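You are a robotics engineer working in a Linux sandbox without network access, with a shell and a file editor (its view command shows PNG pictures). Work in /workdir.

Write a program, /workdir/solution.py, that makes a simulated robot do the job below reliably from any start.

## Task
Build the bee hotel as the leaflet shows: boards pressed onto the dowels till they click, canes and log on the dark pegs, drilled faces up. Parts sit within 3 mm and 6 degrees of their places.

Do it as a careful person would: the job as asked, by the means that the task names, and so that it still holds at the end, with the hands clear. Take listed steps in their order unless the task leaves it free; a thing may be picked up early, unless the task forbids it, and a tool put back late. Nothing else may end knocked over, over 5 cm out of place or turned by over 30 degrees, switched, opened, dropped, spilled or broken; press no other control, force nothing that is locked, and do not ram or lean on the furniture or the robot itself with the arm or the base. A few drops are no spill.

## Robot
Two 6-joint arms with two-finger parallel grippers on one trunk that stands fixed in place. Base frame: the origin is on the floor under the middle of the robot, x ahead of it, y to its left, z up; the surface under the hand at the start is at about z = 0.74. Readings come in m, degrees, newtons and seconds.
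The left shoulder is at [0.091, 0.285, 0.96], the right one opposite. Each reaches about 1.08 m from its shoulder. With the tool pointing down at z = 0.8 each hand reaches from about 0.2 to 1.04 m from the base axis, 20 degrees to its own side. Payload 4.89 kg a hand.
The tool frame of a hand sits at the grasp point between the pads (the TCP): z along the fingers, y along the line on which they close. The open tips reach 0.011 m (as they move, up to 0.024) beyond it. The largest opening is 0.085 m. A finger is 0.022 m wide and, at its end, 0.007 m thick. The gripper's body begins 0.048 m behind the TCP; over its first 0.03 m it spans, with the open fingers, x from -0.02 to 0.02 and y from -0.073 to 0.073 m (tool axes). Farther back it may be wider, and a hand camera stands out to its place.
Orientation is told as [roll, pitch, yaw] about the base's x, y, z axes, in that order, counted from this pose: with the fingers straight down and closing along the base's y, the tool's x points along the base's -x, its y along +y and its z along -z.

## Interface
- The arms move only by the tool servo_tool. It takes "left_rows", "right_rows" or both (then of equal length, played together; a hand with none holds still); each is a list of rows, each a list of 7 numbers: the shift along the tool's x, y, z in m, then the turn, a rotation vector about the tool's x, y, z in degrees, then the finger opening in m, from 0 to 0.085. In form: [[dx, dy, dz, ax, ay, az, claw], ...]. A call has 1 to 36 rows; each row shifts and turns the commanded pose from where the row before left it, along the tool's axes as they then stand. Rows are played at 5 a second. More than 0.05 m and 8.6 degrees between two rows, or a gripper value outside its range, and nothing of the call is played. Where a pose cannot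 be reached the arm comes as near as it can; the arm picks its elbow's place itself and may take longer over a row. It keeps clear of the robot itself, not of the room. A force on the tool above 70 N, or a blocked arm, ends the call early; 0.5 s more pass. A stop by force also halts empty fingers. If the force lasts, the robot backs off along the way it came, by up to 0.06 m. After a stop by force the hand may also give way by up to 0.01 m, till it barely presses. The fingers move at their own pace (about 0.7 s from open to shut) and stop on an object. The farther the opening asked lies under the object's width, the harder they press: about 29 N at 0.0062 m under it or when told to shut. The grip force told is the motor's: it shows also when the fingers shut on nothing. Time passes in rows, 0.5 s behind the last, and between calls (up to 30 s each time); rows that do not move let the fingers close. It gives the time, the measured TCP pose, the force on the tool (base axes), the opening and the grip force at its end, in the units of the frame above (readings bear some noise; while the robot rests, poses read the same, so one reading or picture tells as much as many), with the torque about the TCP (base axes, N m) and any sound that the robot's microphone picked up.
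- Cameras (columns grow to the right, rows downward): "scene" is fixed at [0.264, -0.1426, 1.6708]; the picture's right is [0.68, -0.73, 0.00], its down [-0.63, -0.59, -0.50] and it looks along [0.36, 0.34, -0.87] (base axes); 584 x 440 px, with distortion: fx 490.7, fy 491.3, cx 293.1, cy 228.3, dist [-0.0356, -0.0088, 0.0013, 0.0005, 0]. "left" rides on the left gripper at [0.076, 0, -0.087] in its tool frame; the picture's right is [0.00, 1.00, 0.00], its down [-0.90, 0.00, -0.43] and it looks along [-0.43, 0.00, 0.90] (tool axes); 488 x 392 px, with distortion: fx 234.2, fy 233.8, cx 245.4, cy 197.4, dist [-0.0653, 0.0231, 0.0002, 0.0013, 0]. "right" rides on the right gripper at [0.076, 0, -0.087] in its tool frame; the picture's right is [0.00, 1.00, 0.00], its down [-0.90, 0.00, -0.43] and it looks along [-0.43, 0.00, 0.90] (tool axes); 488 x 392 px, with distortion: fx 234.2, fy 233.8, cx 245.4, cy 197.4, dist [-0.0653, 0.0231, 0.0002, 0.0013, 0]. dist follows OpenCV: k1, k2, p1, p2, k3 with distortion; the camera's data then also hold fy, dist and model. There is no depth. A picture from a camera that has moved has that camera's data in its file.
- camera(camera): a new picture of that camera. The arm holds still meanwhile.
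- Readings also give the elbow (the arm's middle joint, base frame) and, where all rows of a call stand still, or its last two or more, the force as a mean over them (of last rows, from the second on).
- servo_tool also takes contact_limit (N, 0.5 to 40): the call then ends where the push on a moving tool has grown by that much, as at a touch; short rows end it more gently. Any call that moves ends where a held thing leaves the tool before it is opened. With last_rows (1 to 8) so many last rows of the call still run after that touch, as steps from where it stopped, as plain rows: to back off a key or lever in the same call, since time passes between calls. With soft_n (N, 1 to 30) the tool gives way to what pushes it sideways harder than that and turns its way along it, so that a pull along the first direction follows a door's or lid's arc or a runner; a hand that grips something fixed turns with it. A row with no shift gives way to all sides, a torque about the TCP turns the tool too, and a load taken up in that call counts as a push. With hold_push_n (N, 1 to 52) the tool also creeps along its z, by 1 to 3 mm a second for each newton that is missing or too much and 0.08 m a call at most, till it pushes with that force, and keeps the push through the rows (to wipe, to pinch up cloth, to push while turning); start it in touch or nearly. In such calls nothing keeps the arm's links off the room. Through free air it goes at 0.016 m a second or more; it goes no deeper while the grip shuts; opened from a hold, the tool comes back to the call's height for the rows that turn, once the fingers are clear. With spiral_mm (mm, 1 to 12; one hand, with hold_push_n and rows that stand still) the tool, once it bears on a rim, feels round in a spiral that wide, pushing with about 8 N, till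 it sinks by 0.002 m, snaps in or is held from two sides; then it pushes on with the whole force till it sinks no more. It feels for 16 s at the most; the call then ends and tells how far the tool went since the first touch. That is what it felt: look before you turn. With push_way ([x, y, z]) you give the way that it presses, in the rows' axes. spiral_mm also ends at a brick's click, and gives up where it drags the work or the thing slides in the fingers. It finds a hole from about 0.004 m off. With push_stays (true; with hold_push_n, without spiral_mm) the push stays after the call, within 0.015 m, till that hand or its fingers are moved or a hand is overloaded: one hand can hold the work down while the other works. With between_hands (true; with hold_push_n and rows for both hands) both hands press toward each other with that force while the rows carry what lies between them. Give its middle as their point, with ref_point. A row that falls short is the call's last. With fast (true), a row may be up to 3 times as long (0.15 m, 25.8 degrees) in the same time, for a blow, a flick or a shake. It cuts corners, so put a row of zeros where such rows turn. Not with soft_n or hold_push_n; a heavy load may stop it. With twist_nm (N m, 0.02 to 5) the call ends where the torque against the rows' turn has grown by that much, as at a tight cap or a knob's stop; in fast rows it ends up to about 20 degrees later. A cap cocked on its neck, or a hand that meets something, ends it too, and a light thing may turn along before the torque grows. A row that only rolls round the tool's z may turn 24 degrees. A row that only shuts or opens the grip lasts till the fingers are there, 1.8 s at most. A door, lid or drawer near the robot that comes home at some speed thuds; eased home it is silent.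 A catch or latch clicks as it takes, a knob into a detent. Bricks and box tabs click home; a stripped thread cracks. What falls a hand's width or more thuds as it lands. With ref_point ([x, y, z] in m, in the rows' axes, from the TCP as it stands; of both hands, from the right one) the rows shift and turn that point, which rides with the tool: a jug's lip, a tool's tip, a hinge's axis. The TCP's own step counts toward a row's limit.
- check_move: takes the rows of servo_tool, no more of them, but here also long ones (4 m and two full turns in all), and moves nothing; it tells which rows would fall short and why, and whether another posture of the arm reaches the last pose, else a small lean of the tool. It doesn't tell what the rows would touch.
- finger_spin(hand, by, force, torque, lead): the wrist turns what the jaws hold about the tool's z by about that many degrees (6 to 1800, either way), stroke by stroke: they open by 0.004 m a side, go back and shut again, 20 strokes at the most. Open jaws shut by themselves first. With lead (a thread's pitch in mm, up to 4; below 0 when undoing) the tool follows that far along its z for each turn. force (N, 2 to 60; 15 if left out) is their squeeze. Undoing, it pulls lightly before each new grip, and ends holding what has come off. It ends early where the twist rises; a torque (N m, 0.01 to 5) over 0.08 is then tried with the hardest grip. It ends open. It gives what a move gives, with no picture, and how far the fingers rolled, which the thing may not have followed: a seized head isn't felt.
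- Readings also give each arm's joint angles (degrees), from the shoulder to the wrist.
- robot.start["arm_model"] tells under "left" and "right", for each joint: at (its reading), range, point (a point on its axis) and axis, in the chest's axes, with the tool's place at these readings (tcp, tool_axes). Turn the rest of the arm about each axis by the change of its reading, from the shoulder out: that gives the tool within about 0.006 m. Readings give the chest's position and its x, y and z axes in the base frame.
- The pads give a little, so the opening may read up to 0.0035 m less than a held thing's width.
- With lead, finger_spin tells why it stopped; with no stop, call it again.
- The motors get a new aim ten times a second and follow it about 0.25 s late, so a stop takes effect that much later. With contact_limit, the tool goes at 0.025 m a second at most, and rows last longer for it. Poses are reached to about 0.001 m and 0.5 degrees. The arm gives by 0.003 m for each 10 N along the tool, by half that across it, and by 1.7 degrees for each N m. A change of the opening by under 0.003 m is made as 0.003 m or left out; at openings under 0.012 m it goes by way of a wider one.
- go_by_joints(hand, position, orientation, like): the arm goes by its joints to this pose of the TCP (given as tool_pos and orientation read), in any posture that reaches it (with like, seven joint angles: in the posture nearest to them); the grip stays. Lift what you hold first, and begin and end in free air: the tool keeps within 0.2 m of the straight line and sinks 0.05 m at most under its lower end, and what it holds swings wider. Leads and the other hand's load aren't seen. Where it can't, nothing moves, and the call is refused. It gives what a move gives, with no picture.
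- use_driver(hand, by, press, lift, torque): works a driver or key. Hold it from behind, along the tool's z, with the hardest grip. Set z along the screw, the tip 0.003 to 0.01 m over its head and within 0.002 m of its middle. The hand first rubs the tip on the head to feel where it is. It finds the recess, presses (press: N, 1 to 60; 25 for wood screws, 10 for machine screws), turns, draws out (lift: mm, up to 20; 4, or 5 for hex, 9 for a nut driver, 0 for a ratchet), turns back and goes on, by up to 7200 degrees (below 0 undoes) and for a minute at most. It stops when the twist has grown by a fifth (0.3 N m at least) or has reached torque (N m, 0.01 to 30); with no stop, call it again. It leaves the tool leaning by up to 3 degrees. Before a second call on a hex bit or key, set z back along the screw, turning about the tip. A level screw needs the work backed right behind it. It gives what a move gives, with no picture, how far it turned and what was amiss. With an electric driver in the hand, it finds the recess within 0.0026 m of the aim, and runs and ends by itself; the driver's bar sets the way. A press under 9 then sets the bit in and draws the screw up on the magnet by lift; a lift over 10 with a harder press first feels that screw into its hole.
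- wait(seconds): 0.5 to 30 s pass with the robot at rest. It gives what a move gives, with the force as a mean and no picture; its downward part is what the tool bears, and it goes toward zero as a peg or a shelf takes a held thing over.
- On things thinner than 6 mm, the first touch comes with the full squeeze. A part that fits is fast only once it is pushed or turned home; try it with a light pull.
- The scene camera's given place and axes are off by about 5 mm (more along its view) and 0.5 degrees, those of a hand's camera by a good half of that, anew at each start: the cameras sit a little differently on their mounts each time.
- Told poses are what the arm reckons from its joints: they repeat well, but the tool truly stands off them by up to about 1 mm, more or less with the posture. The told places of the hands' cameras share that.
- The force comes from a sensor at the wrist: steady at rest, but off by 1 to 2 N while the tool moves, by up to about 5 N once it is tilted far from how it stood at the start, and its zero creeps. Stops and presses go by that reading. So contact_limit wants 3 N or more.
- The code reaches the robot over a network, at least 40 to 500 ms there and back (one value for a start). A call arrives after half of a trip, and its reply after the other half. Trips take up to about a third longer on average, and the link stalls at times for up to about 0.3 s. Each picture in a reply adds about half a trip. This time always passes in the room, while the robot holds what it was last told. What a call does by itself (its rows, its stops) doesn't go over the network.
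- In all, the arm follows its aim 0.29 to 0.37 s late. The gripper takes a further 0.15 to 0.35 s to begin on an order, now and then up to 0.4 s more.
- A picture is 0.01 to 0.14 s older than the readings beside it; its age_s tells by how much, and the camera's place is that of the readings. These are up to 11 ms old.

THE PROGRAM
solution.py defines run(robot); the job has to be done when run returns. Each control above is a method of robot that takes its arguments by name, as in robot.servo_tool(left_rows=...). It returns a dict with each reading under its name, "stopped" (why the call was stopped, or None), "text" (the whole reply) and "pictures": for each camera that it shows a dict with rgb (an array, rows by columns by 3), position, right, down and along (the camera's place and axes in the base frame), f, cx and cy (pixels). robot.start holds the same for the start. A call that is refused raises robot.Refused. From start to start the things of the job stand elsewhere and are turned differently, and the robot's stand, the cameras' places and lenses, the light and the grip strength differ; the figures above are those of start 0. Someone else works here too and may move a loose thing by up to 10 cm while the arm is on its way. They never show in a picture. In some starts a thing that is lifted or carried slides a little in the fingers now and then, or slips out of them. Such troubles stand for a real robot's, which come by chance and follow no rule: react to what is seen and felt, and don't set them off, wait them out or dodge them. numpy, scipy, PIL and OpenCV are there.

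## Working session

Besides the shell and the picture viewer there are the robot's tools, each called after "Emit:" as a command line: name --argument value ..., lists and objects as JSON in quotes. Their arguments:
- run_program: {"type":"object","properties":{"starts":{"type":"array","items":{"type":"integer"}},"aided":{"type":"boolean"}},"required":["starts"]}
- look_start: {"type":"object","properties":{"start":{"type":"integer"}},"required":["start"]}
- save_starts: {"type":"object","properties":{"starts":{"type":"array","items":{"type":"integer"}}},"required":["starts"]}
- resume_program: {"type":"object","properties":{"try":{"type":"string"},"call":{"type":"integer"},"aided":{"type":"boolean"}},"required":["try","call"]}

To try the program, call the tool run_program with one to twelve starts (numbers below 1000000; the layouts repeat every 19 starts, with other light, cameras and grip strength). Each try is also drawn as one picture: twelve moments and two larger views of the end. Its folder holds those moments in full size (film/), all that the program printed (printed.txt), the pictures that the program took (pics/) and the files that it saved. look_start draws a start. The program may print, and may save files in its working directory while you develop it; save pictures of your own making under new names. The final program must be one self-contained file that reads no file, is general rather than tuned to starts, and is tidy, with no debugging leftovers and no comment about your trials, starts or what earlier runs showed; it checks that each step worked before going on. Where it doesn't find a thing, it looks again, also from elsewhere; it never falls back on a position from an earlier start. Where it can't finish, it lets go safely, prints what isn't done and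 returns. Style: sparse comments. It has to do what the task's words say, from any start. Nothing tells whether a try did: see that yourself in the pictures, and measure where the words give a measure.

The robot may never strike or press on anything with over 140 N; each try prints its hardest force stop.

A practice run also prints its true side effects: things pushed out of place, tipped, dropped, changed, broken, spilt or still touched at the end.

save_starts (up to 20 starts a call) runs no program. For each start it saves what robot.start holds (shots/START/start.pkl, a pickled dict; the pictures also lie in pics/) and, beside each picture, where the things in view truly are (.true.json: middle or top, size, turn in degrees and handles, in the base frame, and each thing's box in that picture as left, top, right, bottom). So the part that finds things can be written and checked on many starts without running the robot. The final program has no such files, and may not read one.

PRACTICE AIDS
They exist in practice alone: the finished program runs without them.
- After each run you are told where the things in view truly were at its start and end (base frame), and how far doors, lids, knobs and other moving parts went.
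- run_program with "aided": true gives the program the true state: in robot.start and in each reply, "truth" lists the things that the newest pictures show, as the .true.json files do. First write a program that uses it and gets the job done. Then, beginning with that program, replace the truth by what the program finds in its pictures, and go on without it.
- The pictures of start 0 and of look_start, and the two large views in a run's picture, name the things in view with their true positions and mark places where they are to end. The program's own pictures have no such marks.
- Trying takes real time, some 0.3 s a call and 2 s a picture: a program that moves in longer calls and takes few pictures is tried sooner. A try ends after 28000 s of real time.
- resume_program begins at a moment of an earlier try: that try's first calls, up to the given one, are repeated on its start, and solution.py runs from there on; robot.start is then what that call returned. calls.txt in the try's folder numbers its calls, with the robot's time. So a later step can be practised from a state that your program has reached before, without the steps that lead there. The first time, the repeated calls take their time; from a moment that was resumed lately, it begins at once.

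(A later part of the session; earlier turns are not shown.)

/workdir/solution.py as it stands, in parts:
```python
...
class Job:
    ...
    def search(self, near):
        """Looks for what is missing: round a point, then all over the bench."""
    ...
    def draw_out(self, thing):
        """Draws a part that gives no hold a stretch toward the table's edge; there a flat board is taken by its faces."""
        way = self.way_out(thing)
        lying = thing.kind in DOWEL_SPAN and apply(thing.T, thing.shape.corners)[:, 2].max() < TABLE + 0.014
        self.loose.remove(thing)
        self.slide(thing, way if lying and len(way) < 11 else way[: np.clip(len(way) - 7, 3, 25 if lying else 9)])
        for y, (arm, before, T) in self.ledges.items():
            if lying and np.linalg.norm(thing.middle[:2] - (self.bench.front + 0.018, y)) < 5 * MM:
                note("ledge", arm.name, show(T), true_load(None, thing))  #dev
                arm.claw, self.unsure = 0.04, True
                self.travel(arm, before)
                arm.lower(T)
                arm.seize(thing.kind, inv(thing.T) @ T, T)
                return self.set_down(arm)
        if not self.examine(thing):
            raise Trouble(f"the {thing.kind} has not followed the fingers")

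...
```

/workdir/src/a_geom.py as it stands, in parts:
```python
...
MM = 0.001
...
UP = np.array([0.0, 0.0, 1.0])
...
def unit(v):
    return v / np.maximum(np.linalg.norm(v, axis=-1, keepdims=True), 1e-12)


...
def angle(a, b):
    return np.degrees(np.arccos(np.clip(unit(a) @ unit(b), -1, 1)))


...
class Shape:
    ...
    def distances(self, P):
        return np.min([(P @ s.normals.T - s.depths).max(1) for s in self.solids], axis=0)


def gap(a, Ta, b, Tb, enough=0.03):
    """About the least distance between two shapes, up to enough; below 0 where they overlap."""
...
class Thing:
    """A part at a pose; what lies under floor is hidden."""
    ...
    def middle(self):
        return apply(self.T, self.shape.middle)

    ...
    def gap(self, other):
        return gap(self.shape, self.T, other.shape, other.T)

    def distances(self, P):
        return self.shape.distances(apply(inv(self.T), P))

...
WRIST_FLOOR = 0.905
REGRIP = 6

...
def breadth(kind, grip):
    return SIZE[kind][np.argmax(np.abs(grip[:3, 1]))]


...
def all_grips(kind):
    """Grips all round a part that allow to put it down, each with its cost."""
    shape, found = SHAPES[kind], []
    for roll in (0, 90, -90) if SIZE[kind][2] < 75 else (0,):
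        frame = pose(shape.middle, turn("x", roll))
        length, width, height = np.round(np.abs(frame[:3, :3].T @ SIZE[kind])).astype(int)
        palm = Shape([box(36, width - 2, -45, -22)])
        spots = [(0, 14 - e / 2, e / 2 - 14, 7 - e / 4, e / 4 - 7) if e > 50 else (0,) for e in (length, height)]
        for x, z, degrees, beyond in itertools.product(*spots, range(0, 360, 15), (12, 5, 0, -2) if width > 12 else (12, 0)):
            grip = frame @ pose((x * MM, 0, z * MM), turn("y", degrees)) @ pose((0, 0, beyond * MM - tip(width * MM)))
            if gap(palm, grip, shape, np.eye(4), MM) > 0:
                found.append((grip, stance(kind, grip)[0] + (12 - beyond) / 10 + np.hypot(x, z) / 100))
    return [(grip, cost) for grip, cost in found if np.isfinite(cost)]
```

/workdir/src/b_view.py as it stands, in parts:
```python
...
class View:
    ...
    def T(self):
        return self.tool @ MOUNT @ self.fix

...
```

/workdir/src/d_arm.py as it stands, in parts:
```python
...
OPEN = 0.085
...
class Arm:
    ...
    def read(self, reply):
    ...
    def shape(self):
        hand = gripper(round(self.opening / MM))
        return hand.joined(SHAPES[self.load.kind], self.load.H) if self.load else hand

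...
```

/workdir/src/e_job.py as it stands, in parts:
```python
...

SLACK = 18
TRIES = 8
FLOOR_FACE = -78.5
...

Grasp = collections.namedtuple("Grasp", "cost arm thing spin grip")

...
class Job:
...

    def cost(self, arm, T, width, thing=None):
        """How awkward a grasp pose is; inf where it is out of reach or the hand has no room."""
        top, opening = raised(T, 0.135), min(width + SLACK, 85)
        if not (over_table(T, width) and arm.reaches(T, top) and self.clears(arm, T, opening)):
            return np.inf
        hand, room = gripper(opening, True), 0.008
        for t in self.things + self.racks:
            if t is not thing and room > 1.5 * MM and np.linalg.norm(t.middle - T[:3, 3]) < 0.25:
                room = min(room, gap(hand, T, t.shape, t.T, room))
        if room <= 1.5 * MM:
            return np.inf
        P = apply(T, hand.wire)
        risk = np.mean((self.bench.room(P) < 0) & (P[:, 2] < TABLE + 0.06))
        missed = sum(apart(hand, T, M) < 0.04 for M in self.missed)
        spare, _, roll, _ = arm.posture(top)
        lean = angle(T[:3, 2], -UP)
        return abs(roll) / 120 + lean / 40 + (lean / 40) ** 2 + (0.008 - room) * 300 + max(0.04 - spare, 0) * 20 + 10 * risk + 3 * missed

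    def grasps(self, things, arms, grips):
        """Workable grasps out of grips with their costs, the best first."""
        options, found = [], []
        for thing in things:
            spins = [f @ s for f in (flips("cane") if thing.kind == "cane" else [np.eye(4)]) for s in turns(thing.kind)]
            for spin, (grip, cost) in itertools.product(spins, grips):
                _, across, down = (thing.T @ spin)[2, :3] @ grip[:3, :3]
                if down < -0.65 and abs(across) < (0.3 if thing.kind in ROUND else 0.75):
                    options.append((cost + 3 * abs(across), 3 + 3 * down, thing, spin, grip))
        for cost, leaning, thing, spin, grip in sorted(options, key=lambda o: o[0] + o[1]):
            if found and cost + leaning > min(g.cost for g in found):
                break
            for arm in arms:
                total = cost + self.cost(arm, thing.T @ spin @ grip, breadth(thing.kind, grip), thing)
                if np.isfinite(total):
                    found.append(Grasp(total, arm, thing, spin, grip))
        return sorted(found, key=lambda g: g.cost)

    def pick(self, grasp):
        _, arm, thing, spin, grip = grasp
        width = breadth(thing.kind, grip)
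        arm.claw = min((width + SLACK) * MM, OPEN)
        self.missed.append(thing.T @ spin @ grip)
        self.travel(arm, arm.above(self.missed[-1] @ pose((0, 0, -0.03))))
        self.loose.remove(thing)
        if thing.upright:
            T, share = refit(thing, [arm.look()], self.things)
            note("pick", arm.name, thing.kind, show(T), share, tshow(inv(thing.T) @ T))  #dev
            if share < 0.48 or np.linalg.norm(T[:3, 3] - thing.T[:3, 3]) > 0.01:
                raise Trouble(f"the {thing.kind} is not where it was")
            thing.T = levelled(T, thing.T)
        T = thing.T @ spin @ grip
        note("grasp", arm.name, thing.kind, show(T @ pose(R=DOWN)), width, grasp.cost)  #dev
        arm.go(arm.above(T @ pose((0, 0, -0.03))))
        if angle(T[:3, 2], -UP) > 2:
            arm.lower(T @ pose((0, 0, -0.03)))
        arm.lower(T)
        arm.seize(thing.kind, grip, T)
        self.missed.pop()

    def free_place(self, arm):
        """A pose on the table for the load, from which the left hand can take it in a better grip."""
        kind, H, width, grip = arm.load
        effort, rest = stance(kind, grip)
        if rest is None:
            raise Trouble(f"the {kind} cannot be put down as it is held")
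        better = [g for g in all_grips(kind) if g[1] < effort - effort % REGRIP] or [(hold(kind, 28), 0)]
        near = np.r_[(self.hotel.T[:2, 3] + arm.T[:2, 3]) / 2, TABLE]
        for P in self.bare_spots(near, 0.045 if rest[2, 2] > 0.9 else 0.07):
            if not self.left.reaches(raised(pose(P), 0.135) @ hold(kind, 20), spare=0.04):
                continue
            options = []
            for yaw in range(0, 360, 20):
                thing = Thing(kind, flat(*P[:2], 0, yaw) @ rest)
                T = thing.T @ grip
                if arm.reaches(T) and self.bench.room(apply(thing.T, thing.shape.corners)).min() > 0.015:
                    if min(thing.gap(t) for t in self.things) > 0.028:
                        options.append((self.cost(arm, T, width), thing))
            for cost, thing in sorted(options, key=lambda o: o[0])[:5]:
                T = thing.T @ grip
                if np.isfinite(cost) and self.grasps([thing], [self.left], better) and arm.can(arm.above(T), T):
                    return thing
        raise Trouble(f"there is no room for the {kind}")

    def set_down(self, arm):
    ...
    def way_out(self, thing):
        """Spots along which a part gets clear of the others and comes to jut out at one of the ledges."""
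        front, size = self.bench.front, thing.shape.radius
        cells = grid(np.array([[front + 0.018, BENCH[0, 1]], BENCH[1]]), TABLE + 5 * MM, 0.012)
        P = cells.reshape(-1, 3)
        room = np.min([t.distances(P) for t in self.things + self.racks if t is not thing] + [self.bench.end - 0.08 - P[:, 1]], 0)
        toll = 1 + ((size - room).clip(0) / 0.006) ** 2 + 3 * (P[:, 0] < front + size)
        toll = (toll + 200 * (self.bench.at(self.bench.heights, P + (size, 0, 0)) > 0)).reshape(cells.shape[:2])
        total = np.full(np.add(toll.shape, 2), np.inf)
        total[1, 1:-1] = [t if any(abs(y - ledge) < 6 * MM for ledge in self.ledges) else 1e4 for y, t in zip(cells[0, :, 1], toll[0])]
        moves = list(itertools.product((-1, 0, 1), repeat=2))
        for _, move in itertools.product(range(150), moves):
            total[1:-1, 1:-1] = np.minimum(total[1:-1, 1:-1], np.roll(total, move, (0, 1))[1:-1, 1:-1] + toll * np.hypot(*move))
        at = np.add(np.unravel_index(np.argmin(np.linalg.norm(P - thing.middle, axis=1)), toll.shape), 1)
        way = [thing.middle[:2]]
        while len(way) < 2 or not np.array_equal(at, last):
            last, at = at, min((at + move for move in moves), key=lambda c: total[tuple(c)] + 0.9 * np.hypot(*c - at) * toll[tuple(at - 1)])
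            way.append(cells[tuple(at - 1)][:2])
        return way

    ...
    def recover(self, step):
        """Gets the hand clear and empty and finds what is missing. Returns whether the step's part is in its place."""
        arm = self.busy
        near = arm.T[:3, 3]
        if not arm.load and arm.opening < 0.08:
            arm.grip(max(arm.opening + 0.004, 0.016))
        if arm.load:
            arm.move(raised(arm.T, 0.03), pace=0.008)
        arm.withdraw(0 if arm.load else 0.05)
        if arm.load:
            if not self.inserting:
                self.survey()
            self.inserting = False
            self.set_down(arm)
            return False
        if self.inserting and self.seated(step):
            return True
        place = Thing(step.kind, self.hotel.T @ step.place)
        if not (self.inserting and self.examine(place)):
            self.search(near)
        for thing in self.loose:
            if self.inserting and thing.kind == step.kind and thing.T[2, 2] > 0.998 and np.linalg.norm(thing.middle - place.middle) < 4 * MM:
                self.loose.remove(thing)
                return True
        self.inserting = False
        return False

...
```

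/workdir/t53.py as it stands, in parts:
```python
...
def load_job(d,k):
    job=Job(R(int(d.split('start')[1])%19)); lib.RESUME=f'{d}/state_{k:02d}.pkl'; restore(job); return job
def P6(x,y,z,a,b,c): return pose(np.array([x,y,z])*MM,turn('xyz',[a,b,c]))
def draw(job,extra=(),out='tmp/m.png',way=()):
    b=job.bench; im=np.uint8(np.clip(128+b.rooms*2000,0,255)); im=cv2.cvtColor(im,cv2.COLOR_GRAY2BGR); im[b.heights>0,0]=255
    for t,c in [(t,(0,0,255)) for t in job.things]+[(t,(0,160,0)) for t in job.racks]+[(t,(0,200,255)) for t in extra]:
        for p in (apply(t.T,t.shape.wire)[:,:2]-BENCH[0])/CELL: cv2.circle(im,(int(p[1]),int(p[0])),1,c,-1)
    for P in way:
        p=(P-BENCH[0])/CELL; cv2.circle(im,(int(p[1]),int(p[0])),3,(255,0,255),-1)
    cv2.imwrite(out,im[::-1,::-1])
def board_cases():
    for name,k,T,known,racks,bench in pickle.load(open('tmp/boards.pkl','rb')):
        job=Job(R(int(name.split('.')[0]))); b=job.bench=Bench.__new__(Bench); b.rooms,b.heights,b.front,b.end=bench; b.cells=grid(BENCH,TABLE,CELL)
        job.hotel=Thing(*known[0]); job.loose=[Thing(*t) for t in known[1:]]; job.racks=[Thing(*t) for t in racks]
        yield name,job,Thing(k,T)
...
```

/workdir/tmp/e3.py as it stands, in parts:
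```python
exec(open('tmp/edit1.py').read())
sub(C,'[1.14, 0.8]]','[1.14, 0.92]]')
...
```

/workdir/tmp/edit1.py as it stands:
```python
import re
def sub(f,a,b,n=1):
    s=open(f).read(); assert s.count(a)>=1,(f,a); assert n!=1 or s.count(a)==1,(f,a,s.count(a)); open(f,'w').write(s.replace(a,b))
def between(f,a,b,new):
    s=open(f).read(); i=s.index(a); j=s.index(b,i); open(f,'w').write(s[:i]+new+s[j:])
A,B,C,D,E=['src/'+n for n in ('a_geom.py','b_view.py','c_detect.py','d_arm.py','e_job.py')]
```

View /workdir/tmp/m.png

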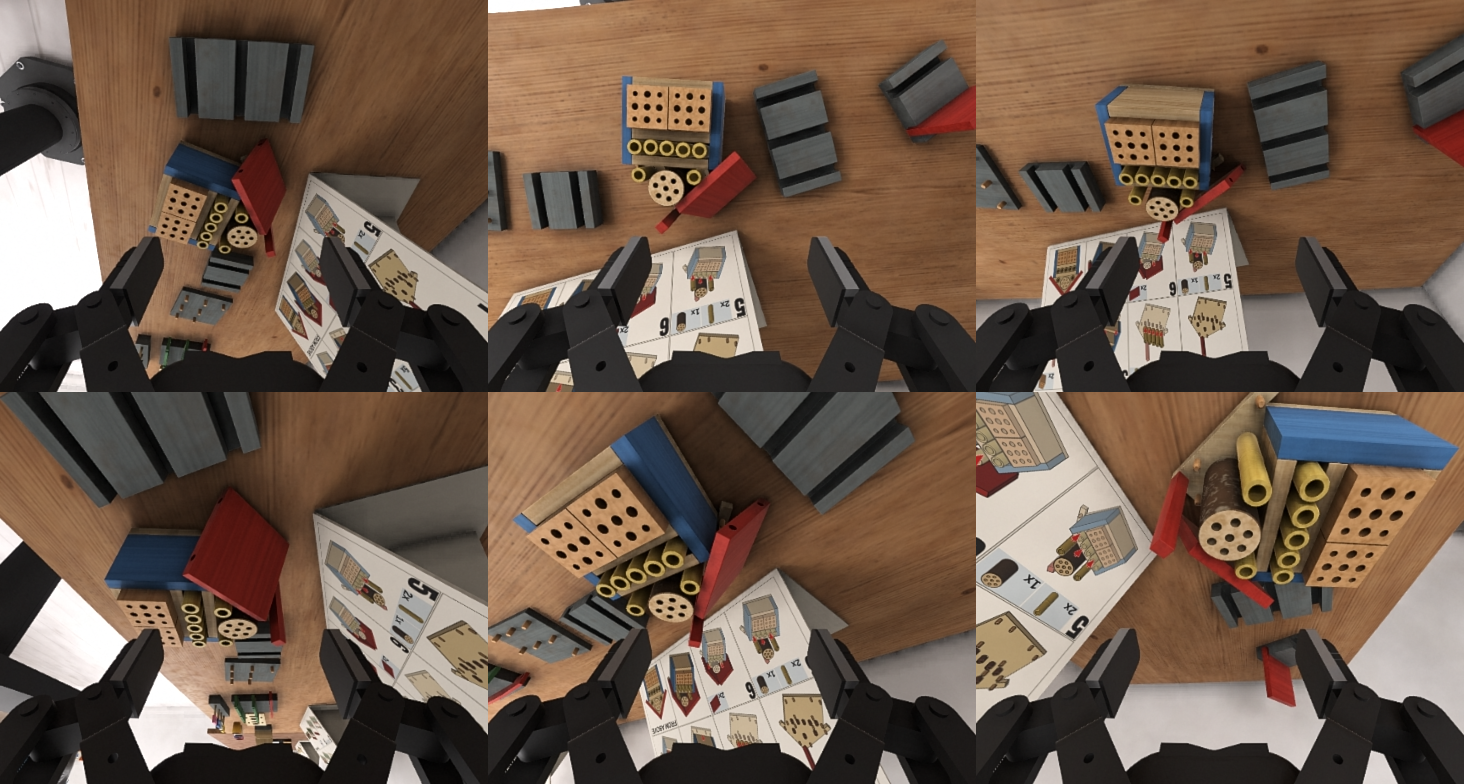

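```bash
cd /workdir; export OMP_NUM_THREADS=1; sed -n 255,345p src/a_geom.py
```

```text
def make_shapes():
    tall = [(0, 1), (85, 1)]
    grid = itertools.product((-1, 0, 1), repeat=2)
    shapes = {kind: Shape([box(*SIZE[kind][:2], 0, SIZE[kind][2])]) for kind in DOWEL_SPAN}
    shapes["cane"] = Shape([rod(17, tall, n=16)], [hole(10.6)])
    shapes["log"] = Shape([rod(42.5, tall, n=24)], [hole(6.5)])
    shapes["block"] = Shape([box(47, 47, 0, 85)], [hole(6 if i * j else 8, 14 * i, 14 * j) for i, j in grid])
    eave = [(60, 14), (71.1, 2.9), (79.6, 11.4), (60, 31)]
    plate = [(60, -90.5), (60, 31), (0, 91), (-60, 31), (-60, -90.5)]
    solids = [box(12, 12, 0, 100, 0, 82.5, 45)]
    solids += [Solid(p, [(-12, 1), (0, 1)]) for p in (plate, eave, [(-x, y) for x, y in eave[::-1]])]
    for kind, T, *_ in STEPS:
        if kind in ROUND:
            solids.append(rod(9.7, [(0, 1), (12, 1), (16, 0.5)], *T[:2, 3] / MM))
        elif kind in DOWEL_SPAN:
            for s in (-1, 1):
                x, y, _ = apply(T, (s * DOWEL_SPAN[kind] * MM, 0, 0)) / MM
                solids.append(rod(6, [(0, 1), (12, 1), (14.5, 0.6)], x, y, 8))
    shapes["back"] = Shape(solids)
    shapes["rack"] = Shape([box(72, 60, -8, 18)])
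    shapes["stand"] = Shape([box(48, 48, -12, 0), rod(8, [(0, 1), (16, 1)])])
    return shapes


SHAPES = make_shapes()


class Thing:
    """A part at a pose; what lies under floor is hidden."""

    def __init__(self, kind, T, floor=TABLE, shape=None):
        self.kind, self.T, self.floor, self.shape = kind, T, floor, shape or SHAPES[kind]

    @property
    def middle(self):
        return apply(self.T, self.shape.middle)

    @property
    def core(self):
        return apply(self.T, 0.7 * self.shape.wire + 0.3 * self.shape.middle)

    @property
    def upright(self):
        return self.T[2, 2] > 0.9

    def gap(self, other):
        return gap(self.shape, self.T, other.shape, other.T)

    def distances(self, P):
        return self.shape.distances(apply(inv(self.T), P))

    def possible(self, others):
        """Whether it lies on the table or on something low, and not inside one of the others."""
        P = self.core
        return TABLE - 7 * MM < P[:, 2].min() < TABLE + 0.13 and all(np.mean(o.distances(P) < 0) < 0.2 for o in others)


def lowest(shape, T):
    return apply(T, shape.corners)[:, 2].min()


def on_table(kind, R):
    T = pose(R=R) @ pose(-SHAPES[kind].middle)
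    return raised(T, TABLE - lowest(SHAPES[kind], T))


def laid(thing):
    """The thing's pose with a face level where it nearly is, and on the table where it nearly is."""
    R = thing.T[:3, :3]
    if thing.kind in ROUND:
        R = R @ turn("z", heading(R[2]))
    k = np.argmax(np.abs(R[2]))
    axis = R[:, k] * np.sign(R[2, k])
    if angle(axis, UP) < 3:
        R = Rotation.from_rotvec(np.cross(axis, UP)).as_matrix() @ R
    T = pose(thing.middle, R) @ pose(-thing.shape.middle)
    height = lowest(thing.shape, T) - TABLE
    return raised(T, -height) if height < 3 * MM else T


def apart(shape, A, B):
    return np.linalg.norm(apply(A, shape.corners) - apply(B, shape.corners), axis=1).max()


def turns(kind):
    """The turns about its own upright that leave a part the same."""
    return [flat(0, 0, 0, a) for a in range(0, 360, 15 if kind in ROUND else 90 if kind == "block" else 180)]


def flips(kind):
```

```bash
cd /workdir; export OMP_NUM_THREADS=1 OPENBLAS_NUM_THREADS=1; cp -r src src_v4; cat > t58.py <<'E'
from t53 import *
def cases():
    job=load_job('runs/035_start65',15)
    job.loose=[t for t in job.loose if np.linalg.norm(t.middle[:2]-(0.672,0.645))>0.01]
    yield '65',job,Thing('roof',P6(784.6,384.4,787.9,-90.21,-64.74,-142.32))
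    yield from board_cases()
for name,job,th in cases():
    if th.upright: continue
    job.loose.append(th); t1=time.time()
    g=job.grasps([th],[job.left,job.right],all_grips(th.kind)); print(name,th.kind,'slope %.0f'%(90-abs(90-angle(th.T[:3,1],UP))),'%.1fs'%(time.time()-t1),[(round(float(x.cost),1),getattr(x,'slack',0)) for x in g[:1]])
E
python3 t58.py > tmp/o1.txt; cat > tmp/e9.py <<'E'
exec(open('tmp/edit1.py').read())
sub(A,'REGRIP = 6','REGRIP = 14')
sub(A,'''        spots = [(0, 14 - e / 2, e / 2 - 14, 7 - e / 4, e / 4 - 7) if e > 50 else (0,) for e in (length, height)]
''','''        spots = [np.linspace(-1, 1, 7 if width == 12 else 5) * (e / 2 - (4 if width == 12 else 14)) if e > 50 else (0,) for e in (length, height)]
''')
sub(A,'+ np.hypot(x, z) / 100))','+ (x * x + z * z) / 3000))')
sub(E,'"cost arm thing spin grip"','"cost arm thing spin grip slack"')
sub(E,'SLACK = 18\n','')
sub(E,'def cost(self, arm, T, width, thing=None):','def cost(self, arm, T, width, thing=None, slack=18):')
sub(E,'min(width + SLACK, 85)','min(width + slack, 85)')
sub(E,'''            for arm in arms:
                total = cost + self.cost(arm, thing.T @ spin @ grip, breadth(thing.kind, grip), thing)
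                if np.isfinite(total):
                    found.append(Grasp(total, arm, thing, spin, grip))
''','''            for arm in arms:
                for slack, extra in ((18, 0), (9, 3)):
                    total = cost + extra + self.cost(arm, thing.T @ spin @ grip, breadth(thing.kind, grip), thing, slack)
                    if np.isfinite(total):
                        found.append(Grasp(total, arm, thing, spin, grip, slack))
                        break
''')
sub(E,'_, arm, thing, spin, grip = grasp','_, arm, thing, spin, grip, slack = grasp')
sub(E,'min((width + SLACK) * MM, OPEN)','min((width + slack) * MM, OPEN)')
E
python3 tmp/e9.py; python3 t58.py > tmp/o2.txt; paste tmp/o1.txt <(cut -d' ' -f5- tmp/o2.txt)
```

```text
65 roof slope 65 2.8s []	8.2s [(22.4, 18)]
10.0 cross slope 25 1.7s [(16.2, 0)]	1.8s [(32.1, 18)]
11.0 cross slope 0 0.4s [(15.1, 0)]	0.2s [(25.7, 9)]
11.1 roof slope 18 0.0s []	0.0s []
13.0 roof slope 0 0.0s []	0.0s []
13.1 cross slope 0 0.8s [(13.9, 0)]	0.8s [(21.9, 18)]
13.2 cross slope 44 0.2s [(7.2, 0)]	0.7s [(6.5, 18)]
18.0 cross slope 28 0.3s []	0.5s []
18.2 roof slope 0 0.0s []	0.0s []
2.0 roof slope 50 0.1s [(15.1, 0)]	0.3s [(22.8, 18)]
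2.0 side slope 16 1.3s []	2.2s []
2.1 roof slope 48 0.2s [(19.7, 0)]	0.6s [(34.7, 18)]
2.1 side slope 16 0.3s []	0.6s []
3.0 roof slope 21 0.0s []	0.0s []
3.1 cross slope 15 0.8s [(12.3, 0)]	1.4s [(20.2, 18)]
3.1 roof slope 16 0.0s []	0.0s []
3.1 side slope 31 0.3s [(17.6, 0)]	0.5s [(33.7, 18)]
7.0 side slope 32 0.1s []	0.1s []
7.2 cross slope 0 0.3s [(12.0, 0)]	0.5s [(20.1, 18)]
7.2 roof slope 17 0.0s []	0.0s []
9.0 side slope 27 0.2s []	0.5s []
9.2 roof slope 50 0.1s [(7.5, 0)]	0.2s [(7.4, 18)]
```

```bash
cd /workdir; export OMP_NUM_THREADS=1 OPENBLAS_NUM_THREADS=1; cat > tmp/e9.py <<'E'
exec(open('tmp/edit1.py').read())
sub(E,'''        room = np.min([t.distances(P) for t in self.things + self.racks if t is not thing] + [self.bench.end - 0.08 - P[:, 1]], 0)
''','''        strange = np.min([t.distances(P) for t in self.things + self.racks], 0) > 0.04
        room = np.minimum(self.bench.end - 0.08 - P[:, 1], np.where(strange & (P[:, 0] > front + size), self.bench.room(P), size))
        room = np.min([room] + [t.distances(P) for t in self.things + self.racks if t is not thing], 0)
''')
sub(E,'''                    if min(thing.gap(t) for t in self.things) > 0.028:
                        options.append((self.cost(arm, T, width), thing))
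''','''                    if min(thing.gap(t) for t in self.things) > 0.028:
                        end_hidden = kind == "roof" and self.unsure and abs(thing.T[:3, 1] @ unit(P - arm.base)) < 0.7
                        options.append((self.cost(arm, T, width) + 3 * end_hidden, thing))
''')
sub(E,'''            self.inserting = False
            self.set_down(arm)
''','''            self.inserting, self.unsure = False, True
            self.set_down(arm)
''')
E
python3 tmp/e9.py; cat > t59.py <<'E'
from t53 import *
job=load_job('runs/035_start68',9)
job.ledges={y:None for y in np.arange(0.12,0.5,0.024)}
job.loose=[t for t in job.loose if t.kind!='side']
th=Thing('side',P6(926.3,-143.6,746.0,90.00,0.00,112.61)); job.loose.append(th)
way=job.way_out(th); draw(job,[th],way=way); a=cv2.imread('tmp/m.png')
ims=[cv2.resize(a[60:,:],None,fx=.5,fy=.5,interpolation=cv2.INTER_AREA)]
for name,job,th in board_cases():
    if th.upright or name not in ('11.1','13.0','18.0','18.2','2.0','3.0','7.2','9.0'): continue
    job.ledges={y:None for y in np.arange(0.12,0.5,0.024)}
    job.loose.append(th); draw(job,[th],way=job.way_out(th)); ims.append(cv2.resize(cv2.imread('tmp/m.png')[60:,:],ims[0].shape[1::-1],interpolation=cv2.INTER_AREA))
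ims=ims[:9]
cv2.imwrite('tmp/m.png',np.vstack([np.hstack(ims[i:i+3]) for i in range(0,len(ims),3)]))
E
python3 t59.py
```

```text
(no output)
```

View /workdir/tmp/m.png

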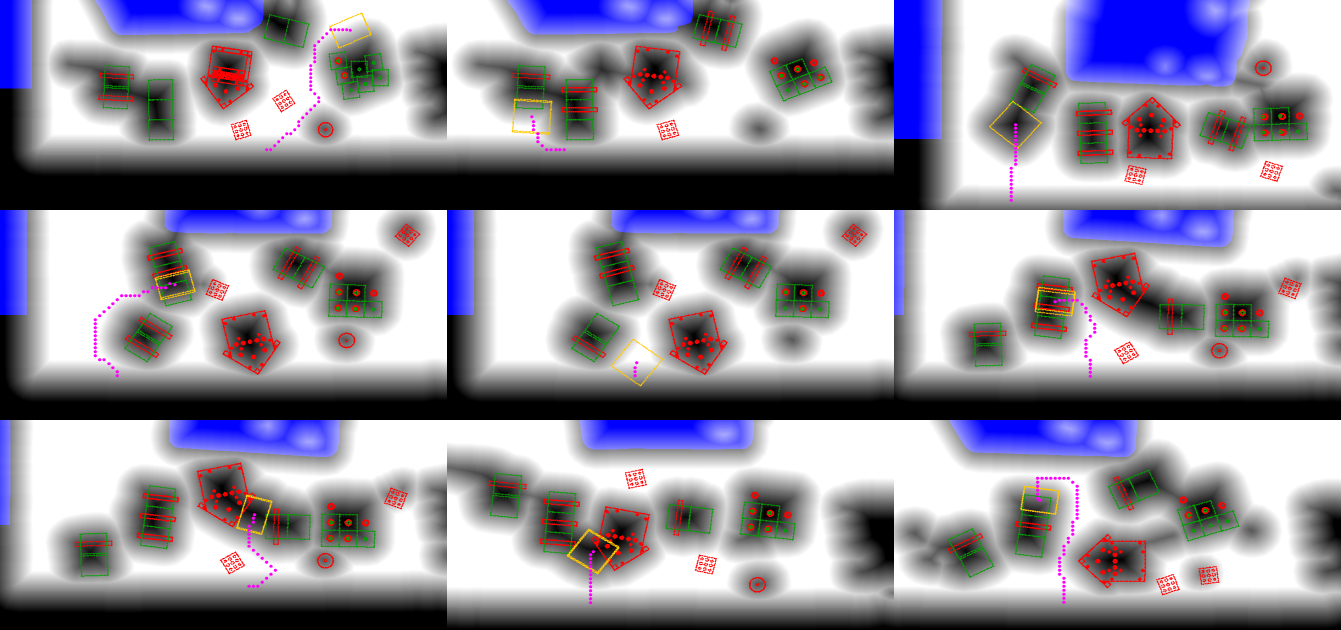

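```bash
cd /workdir; export OMP_NUM_THREADS=1 OPENBLAS_NUM_THREADS=1; cat > tmp/e9.py <<'E'
exec(open('tmp/edit1.py').read())
sub(E,'25 if lying else 9)','25 if lying and thing.kind == "roof" else 9)')
E
python3 tmp/e9.py; cat > clean.py <<'E'
import glob,re,sys
out=[]
for f in sorted(glob.glob('/workdir/src/*.py')):
    for l in open(f):
        l=l.rstrip('\n')
        if l.endswith('#dev'): continue
        if l.endswith('#dedent'): l=l[4:-len('#dedent')].rstrip()
        out.append(l)
s='\n'.join(out)+'\n'
assert not re.search(r'\bnote\(|show\(|Spy|true_load|checkpoint|#dev',s)
open(sys.argv[1] if len(sys.argv)>1 else '/workdir/solution.py','w').write(s); print(len(out),'lines; longest',max(map(len,out)))
E
python3 clean.py; python3 -m pyflakes solution.py; python3 -c "import solution"; cat src/a_geom.py | sed -n 1,254p
```

```text
1683 lines; longest 149
"""Builds the bee hotel in the leaflet's order, finding every part with the hand cameras."""
import collections
import contextlib
import copy
import functools
import itertools

import cv2
import numpy as np
from scipy.spatial.transform import Rotation

# ---------------------------------------------------------------- poses

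MM = 0.001
TABLE = 0.74
UP = np.array([0.0, 0.0, 1.0])
DOWN = np.diag([-1.0, 1.0, -1.0])


def pose(p=(0, 0, 0), R=None):
    T = np.eye(4)
    T[:3, 3] = p
    if R is not None:
        T[:3, :3] = R
    return T


def turn(axes, degrees):
    return Rotation.from_euler(axes, degrees, degrees=True).as_matrix()


def flat(x, y, z, degrees=0.0):
    return pose((x, y, z), turn("z", degrees))


def nudge(v):
    return pose(v[:3], Rotation.from_rotvec(v[3:]).as_matrix())


def twist(T):
    return np.r_[T[:3, 3], Rotation.from_matrix(T[:3, :3]).as_rotvec()]


def inv(T):
    return pose(-T[:3, :3].T @ T[:3, 3], T[:3, :3].T)


def apply(T, P):
    return np.asarray(P, float) @ T[:3, :3].T + T[:3, 3]


def shifted(T, v):
    return pose(v) @ T


def raised(T, dz):
    return shifted(T, dz * UP)


def unit(v):
    return v / np.maximum(np.linalg.norm(v, axis=-1, keepdims=True), 1e-12)


def heading(v):
    return np.degrees(np.arctan2(v[1], v[0]))


def wrap(degrees, period=360):
    return (degrees + period / 2) % period - period / 2


def angle(a, b):
    return np.degrees(np.arccos(np.clip(unit(a) @ unit(b), -1, 1)))


# ---------------------------------------------------------------- shapes


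class Solid:
    """A prism over an anticlockwise outline; levels are (height, scale) pairs. Given in mm."""

    def __init__(self, outline, levels, smooth=False, axes=np.eye(3)):
        outline = np.asarray(outline, float)
        n, m, middle = len(outline), len(levels), outline.mean(0)
        rings = [np.c_[middle + (outline - middle) * k, np.full(n, z)] for z, k in levels]
        V = np.concatenate(rings) * MM
        i = np.arange(n)
        j = (i + 1) % n
        sides = [unit(np.cross(V[k * n + j] - V[k * n + i], V[k * n + n + i] - V[k * n + i])) for k in range(m - 1)]
        normals = np.r_[np.concatenate(sides), [-UP, UP]]
        self.depths = (normals * np.r_[V[:-n], V[[0, -1]]]).sum(1)
        self.normals, self.corners = normals @ axes.T, V @ axes.T
        foot, top = np.full(n, len(normals) - 2), np.full(n, len(normals) - 1)
        edges = []
        for k in range(m):
            below, above = (k * n - n + i if k else foot), (k * n + i if k < m - 1 else top)
            edges.append(np.c_[k * n + i, k * n + j, below, above, np.full(n, 0 < k < m - 1)])
            if k < m - 1:
                edges.append(np.c_[k * n + j, k * n + n + j, k * n + i, k * n + j, np.full(n, smooth)])
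        self.edges = np.concatenate(edges)
        self.middle = self.corners.mean(0)
        self.radius = np.linalg.norm(self.corners - self.middle, axis=1).max()

    def moved(self, T):
        new = copy.copy(self)
        new.normals, new.corners, new.middle = self.normals @ T[:3, :3].T, apply(T, self.corners), apply(T, self.middle)
        new.depths = self.depths + new.normals @ T[:3, 3]
        return new

    def hit(self, eye, rays, grow):
        """How far along each ray from the eye the solid begins; inf where it is missed."""
        out = np.full(len(rays), np.inf)
        along = (rays @ (self.middle - eye) / (rays * rays).sum(1)).clip(0)
        miss = np.linalg.norm(eye + rays * along[:, None] - self.middle, axis=1)
        near = np.flatnonzero(miss < self.radius + 2 * abs(grow))
        if len(near):
            slope = rays[near] @ self.normals.T
            slope[np.abs(slope) < 1e-12] = 1e-12
            t = (self.depths + grow - self.normals @ eye) / slope
            enter, leave = np.where(slope < 0, t, 0).max(1).clip(0), np.where(slope > 0, t, np.inf).min(1)
            out[near] = np.where(enter < leave, enter, np.inf)
        return out


class Shape:
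    """Solids, and drilled holes that show only as outlines."""

    def __init__(self, solids, holes=()):
        self.solids, self.holes = list(solids), list(holes)
        ends, planes, soft = [], [], []
        for solid in self.solids + self.holes:
            e = solid.edges
            if solid in self.holes:
                e = e[e[:, 3] == len(solid.normals) - 1][:, [0, 1, 3, 3, 4]]
            ends.append(solid.corners[e[:, :2]])
            planes.append(np.c_[solid.normals, solid.depths][e[:, 2:4]])
            soft.append(e[:, 4] > 0)
        self.ends, self.planes, self.soft = map(np.concatenate, (ends, planes, soft))
        self.corners = np.concatenate([s.corners for s in self.solids])
        self.middle = (self.corners.min(0) + self.corners.max(0)) / 2
        self.radius = np.linalg.norm(self.corners - self.middle, axis=1).max()
        self.wire = self.along(np.ones(len(self.ends), bool), 4 * MM)[0]

    def joined(self, other, T):
        return Shape(self.solids + [s.moved(T) for s in other.solids], self.holes + [s.moved(T) for s in other.holes])

    def along(self, chosen, step):
        a, d = self.ends[chosen, 0], self.ends[chosen, 1] - self.ends[chosen, 0]
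        length = np.linalg.norm(d, axis=1)
        end = np.cumsum(length)
        s = np.arange(step / 2, length.sum(), step)
        k = np.searchsorted(end, s).clip(0, len(end) - 1)
        return a[k] + d[k] * (1 - (end[k] - s) / length[k])[:, None], unit(d[k])

    def outline(self, eye, step):
        """Points and directions along the edges that face the eye."""
        front = self.planes[..., :3] @ eye > self.planes[..., 3]
        return self.along(np.where(self.soft, front[:, 0] ^ front[:, 1], front.any(1)), step)

    def hit(self, eye, rays, grow=0.0):
        return np.min([s.hit(eye, rays, grow) for s in self.solids], axis=0)

    def distances(self, P):
        return np.min([(P @ s.normals.T - s.depths).max(1) for s in self.solids], axis=0)


def gap(a, Ta, b, Tb, enough=0.03):
    """About the least distance between two shapes, up to enough; below 0 where they overlap."""
    T = inv(Ta) @ Tb
    least = enough
    for one, other, into in ((a, b, T), (b, a, inv(T))):
        P = apply(into, other.wire)
        P = P[np.linalg.norm(P - one.middle, axis=1) < one.radius + enough]
        if not len(P):
            break
        least = min(least, one.distances(P).min())
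    return least


def box(lx, ly, z0, z1, x=0, y=0, degrees=0):
    outline = np.array([[-1, -1], [1, -1], [1, 1], [-1, 1]]) * [lx / 2, ly / 2]
    return Solid(outline @ turn("z", degrees)[:2, :2].T + [x, y], [(z0, 1), (z1, 1)])


def rod(diameter, levels, x=0, y=0, n=12):
    a = np.arange(n) * 2 * np.pi / n
    r = diameter / 2 / np.cos(np.pi / n) ** 0.6
    return Solid(np.c_[x + r * np.cos(a), y + r * np.sin(a)], levels, smooth=True)


def hole(diameter, x=0, y=0):
    return rod(diameter, [(84.9, 1), (85.1, 1)], x, y)


def tip(opening):
    """How far the finger tips reach beyond the TCP."""
    return 0.024 - 0.057 * (1 - np.sqrt(1 - ((opening / 2 - 0.006) / 0.057) ** 2))


@functools.lru_cache(None)
def gripper(opening_mm, whole=False):
    h, t = opening_mm / 2, tip(opening_mm * MM) / MM
    across = np.array([[0, 0, 1.0], [1, 0, 0], [0, 1, 0]])
    profiles = [
        ([(h, t - 41), (h + 7, t - 41), (h + 7, t), (h, t)], 11),
        ([(h + 7, t - 45), (h + 14, t - 45), (h + 14, t - 7), (h + 7, t - 7)], 8),
        ([(h, t - 56), (h + 36, t - 56), (h + 33, t - 47), (h + 16, t - 40), (h, t - 40)], 14),
        ([(7, -100), (76, -100), (76, -78), (h + 36, t - 54), (h, t - 54), (7, -82)], 18),
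    ]
    solids = [Solid(p, [(-w, 1), (w, 1)], axes=turn("z", a) @ across) for p, w in profiles for a in (0, 180)]
    solids.append(Solid([(-45, -100), (45, -100), (28, -54), (16, -48), (-16, -48), (-28, -54)], [(-22, 1), (22, 1)], axes=across))
    if whole:
        solids += [rod(90, [(-290, 1), (-85, 1)]), box(55, 40, -120, -72, x=73), box(28, 50, -130, -75, x=-42)]
    return Shape(solids)


# ---------------------------------------------------------------- the kit

SIZE = {
    "cane": (18, 18, 85),
    "log": (44, 44, 85),
    "block": (47, 47, 85),
    "cross": (95, 12, 70),
    "side": (104, 12, 70),
    "roof": (100, 12, 100),
}
ROUND = ("cane", "log")
DOWEL_SPAN = {"cross": 28, "side": 38, "roof": 33}
PLATE = 0.012
PIN = 0.016


Step = collections.namedtuple("Step", "kind place depth along aside slant")


def part(kind, x, y, degrees=0, depth=28, along=0, aside=(0, 0), slant=0):
    """A place on the back board (mm, y toward the ridge), the grip for it, and the detour round its neighbours.

    With slant the part goes in leaning by that many degrees, which leaves a finger room beside its neighbours.
    """
    return Step(kind, flat(x * MM, y * MM, 0, degrees), depth, along, np.r_[aside, 0] * MM, slant)


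STEPS = (
    [part("cane", x, -8.5, aside=(3, 0)) for x in (-38, -19, 0, 19, 38)]
    + [part("cross", 0, -8.5 + 15.8 * s, depth=15, aside=(0, 3 * s), slant=-14 * s) for s in (-1, 1)]
    + [part("cross", 0, -84.5)]
    + [part("side", 54 * s, -38.5, 90, along=-14, aside=(3 * s, 0)) for s in (-1, 1)]
    + [part("block", 23.75 * s, -54.5, 45 - 45 * s, depth=20, aside=(3, 0)) for s in (-1, 1)]
    + [part("log", 0, 38.3, 90)]
    + [part("cane", 33.45 * s, 24.4, -28 * s, depth=18, aside=(2 * s, 2)) for s in (-1, 1)]
    + [part("roof", 39.95 * s, 42.5, -45 * s, depth=17, aside=(4 * s, 0)) for s in (-1, 1)]
)
python3.13: No module named pyflakes
```

```bash
cd /workdir; cat src/b_view.py; sed -n 344,358p src/a_geom.py
```

```text
# ---------------------------------------------------------------- pictures

MOUNT = pose((0.076, 0, -0.087), turn("zy", [90, -25.42]))
GAMMA = 1.6


class View:
    """A hand camera's picture, with that hand's pose and shape and the correction of the camera's mount."""

    def __init__(self, picture, tool, hand, fix):
        self.tool, self.hand, self.fix = tool, hand, fix
        self.focal = np.array([picture["f"], picture.get("fy", picture["f"])])
        self.centre = np.array([picture["cx"], picture["cy"]])
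        self.dist = np.array(picture.get("dist", np.zeros(5)), float)
        self.rgb = np.asarray(picture["rgb"], np.float32)[..., :3]
        self.size = np.array(self.rgb.shape[1::-1])

    @property
    def T(self):
        return self.tool @ MOUNT @ self.fix

    def project(self, P):
        T = self.T
        c = (P - T[:3, 3]) @ T[:3, :3]
        depth = np.maximum(c[..., 2], 1e-3)
        x, y = c[..., 0] / depth, c[..., 1] / depth
        r = np.minimum(x * x + y * y, 4)
        k1, k2, p1, p2, k3 = self.dist
        g = 1 + r * (k1 + r * (k2 + r * k3))
        uv = [x * g + 2 * p1 * x * y + p2 * (r + 2 * x * x), y * g + p1 * (r + 2 * y * y) + 2 * p2 * x * y]
        return np.stack(uv, -1) * self.focal + self.centre

    def sees(self, P, blockers=(), grow=0.5 * MM):
        """Which points are in the picture, and not behind the hand or a blocker."""
        uv = self.project(P)
        seen = ((uv > 3) & (uv < self.size - 4)).all(1)
        eye = self.T[:3, 3]
        for shape, T, by in [(self.hand, self.tool, 0.5 * MM)] + [(s, T, grow) for s, T in blockers]:
            if seen.any():
                seen[seen] = shape.hit(apply(inv(T), eye), (P[seen] - eye) @ T[:3, :3], by) > 1
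        return seen

    def cover(self, shape, T):
        """A mask of where a shape lies in the picture."""
        mask = np.zeros(self.rgb.shape[:2], np.uint8)
        for solid in shape.solids:
            P = solid.corners[solid.edges[:, :2]]
            P = apply(T, (P[:, :1] + np.linspace(0, 1, 12)[:, None] * (P[:, 1:] - P[:, :1])).reshape(-1, 3))
            P = P[apply(inv(self.T), P)[:, 2] > 0.02]
            if len(P):
                cv2.fillConvexPoly(mask, cv2.convexHull(self.project(P).astype(np.int32)), 1)
        return mask

    def edges(self, shape, T, blockers, floor, pixels=2.5):
        """The shape's visible edges as points and directions in its own frame."""
        eye = apply(inv(T), self.T[:3, 3])
        P, D = shape.outline(eye, pixels * np.linalg.norm(eye - shape.middle) / self.focal[0])
        W = apply(T, P)
        keep = (W[:, 2] > floor + 2 * MM) & self.sees(W, blockers)
        if keep.any():
            keep[keep] = shape.hit(eye, P[keep] - eye, -0.2 * MM) > 1
        return P[keep], D[keep]

    def match(self, W, directions, reach):
        """Looks across each edge point for a step in colour: normals, places along them, strengths, weights."""
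        uv = self.project(W)
        tangent = self.project(W + 1e-4 * directions) - uv
        stretch = np.linalg.norm(tangent, axis=1) * np.linalg.norm(W - self.T[:3, 3], axis=1) / (1e-4 * self.focal[0])
        tangent = unit(tangent)
        normal = tangent[:, ::-1] * [1, -1]
        offsets = np.arange(-reach - 1.5, reach + 1.6, 0.5)
        line = uv[:, None] + offsets[:, None] * normal[:, None]
        profile = sum(sample(self.rgb, line + k * tangent[:, None], cv2.INTER_CUBIC) for k in (-1, 0, 1)).clip(0) / 3
        contrast, g = (np.linalg.norm(p[:, 4:] - p[:, :-4] + p[:, 3:-1] - p[:, 1:-3], axis=2) for p in (profile, profile**GAMMA))
        contrast = (contrast / np.sqrt(profile[:, 2:-2].sum(2) + 40))[:, 1:-1] * (g[:, 1:-1] > g[:, :-2]) * (g[:, 1:-1] >= g[:, 2:])
        offsets = offsets[3:-3]
        k = np.argmax(contrast * np.exp(-((offsets / reach) ** 2)), 1)
        i = np.arange(len(k))
        a, b, c = g[i, k], g[i, k + 1], g[i, k + 2]
        offset = offsets[k] + 0.25 * np.clip((a - c) / np.minimum(a - 2 * b + c, -1e-6), -1, 1)
        return normal, (uv * normal).sum(1) + offset, np.clip((contrast[i, k] - 0.4) / 1.2, 0, 1), stretch.clip(0, 1)

    def errors(self, W, normal, target):
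        """Pixel errors across the edges, and their gradients by the points."""
        here = (self.project(W) * normal).sum(1)
        gradient = np.stack([(self.project(W + d) * normal).sum(1) - here for d in np.eye(3) * 1e-5], 1) / 1e-5
        return here - target, gradient


def sample(image, uv, mode=cv2.INTER_LINEAR):
    uv = uv.astype(np.float32)
    return cv2.remap(image, uv[..., 0], uv[..., 1], mode, borderMode=cv2.BORDER_REPLICATE)


def freedom(mm, degrees):
    return np.r_[np.array(mm) * MM, np.radians(degrees)]


RESTING = freedom((30, 30, 0.5), (0.1, 0.1, 20))
TUMBLED = freedom((10, 10, 10), (10, 10, 10))
HELD = freedom((1.5, 0.3, 3), (0.6, 1.5, 0.3))
SEATED = freedom((1.5, 1.5, 1), (2, 2, 1))
CAMERA = freedom((3, 3, 3), (0.4, 0.4, 0.4))


def levers(W, gradient, frame):
    return np.c_[gradient @ frame[:3, :3], np.cross(W - frame[:3, 3], gradient) @ frame[:3, :3]]


def fit(thing, views, others=(), free=RESTING, frame=None, reaches=(6, 4, 2.5, 1.5), calibrate=False):
    """Moves the thing's outline onto the edges in the views: its pose, and the share of edges that agree.

    free is the expected error along and about the axes of frame. With calibrate, the views' common
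    camera correction is refined in place as well.
    """
    frame = pose(thing.middle) if frame is None else frame
    others = [o for o in others if o is not thing]
    spread = np.r_[free, CAMERA if calibrate else np.full(6, 1e-9)]
    if thing.kind in ROUND and abs(thing.T[:3, 2] @ frame[:3, 2]) > 0.9:
        spread[5] = 1e-9
    v = np.r_[np.zeros(6), twist(views[0].fix) if calibrate else np.zeros(6)]
    T, share = thing.T, 0.0
    for reach in reaches:
        found = []
        for view in views:
            P, D = view.edges(thing.shape, T, [(o.shape, o.T) for o in others], thing.floor)
            if len(P):
                found.append((view, P, *view.match(apply(T, P), D @ T[:3, :3].T, reach)))
        if sum(len(f[1]) for f in found) < 12:
            return thing.T, 0.0
        normals, strength, length = (np.concatenate([f[k] for f in found]) for k in (2, 4, 5))
        for _ in range(4):
            errors, rows = [], []
            for view, P, normal, target, *_ in found:
                W = apply(T, P)
                error, gradient = view.errors(W, normal, target)
                errors.append(error)
                rows.append(np.c_[levers(W, gradient, frame), -levers(W, gradient, view.T)])
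            error, J = np.concatenate(errors), np.concatenate(rows) * spread
            weight = strength * length / (1 + (error / (0.3 * reach)) ** 2) / (0.5 * reach) ** 2
            v -= spread * np.linalg.solve(J.T * weight @ J + np.eye(12), J.T @ (weight * error) + v / spread)
            T = frame @ nudge(v[:6]) @ inv(frame) @ thing.T
            if calibrate:
                views[0].fix[:] = nudge(v[6:])
        weights = length[:, None] * normals**2
        share = float(np.mean(strength * (np.abs(error) < 0.9) @ weights / (weights.sum(0) + 1e-9)))
    return T, share


def refit(thing, views, others=()):
    """The best fit of a resting thing from several starts round its pose."""
    fits = []
    for x, y in itertools.product((0, -3, 3), repeat=2):
        start = Thing(thing.kind, shifted(thing.T, (x * MM, y * MM, 0)), thing.floor, thing.shape)
        fits.append(fit(start, views, [o for o in others if o is not thing]))
        if fits[-1][1] > 0.8:
            break
    return max(fits, key=lambda f: f[1])


def settle(thing, views, others):
    """The best fit of a thing that may lie in any attitude, from several starts round its pose."""
    rng, best = np.random.default_rng(0), (thing.T, 0.0)
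    for k in range(6):
        frame = best[0] @ pose(thing.shape.middle) @ nudge(rng.normal(0, 0.4 * TUMBLED) * (k > 0))
        start = Thing(thing.kind, frame @ pose(-thing.shape.middle))
        best = max(best, fit(start, views, others, TUMBLED, frame, (8, 6, 4, 3, 2)), key=lambda f: f[1])
        if best[1] > 0.85:
            break
    return best

def flips(kind):
    """The turns that leave a part's outline the same, but may bring another face to the bottom."""
    middle = pose(SHAPES[kind].middle)
    return [middle @ pose(R=turn("y", a)) @ inv(middle) for a in range(0, 360, 90 if kind == "roof" else 180)]


def marks(kind):
    """Points on the drilled face: where it is dark with holes, and where it is plain."""
    if kind in DOWEL_SPAN:
        return [np.array([(s * (DOWEL_SPAN[kind] + x), 0, 0) for s in (-1, 1) for x in xs]) * MM for xs in ((-1, 1), (-8, 8))]
    if kind == "block":
        return [np.array([(x, y, 85) for x in xs for y in xs]) * MM for xs in ((-14, 0, 14), (-7, 7))]
    return [np.array([turn("z", a) @ (r, 0, 85) for a in range(0, 360, 20)]) * MM for r in (12.5, 18.5)]
```

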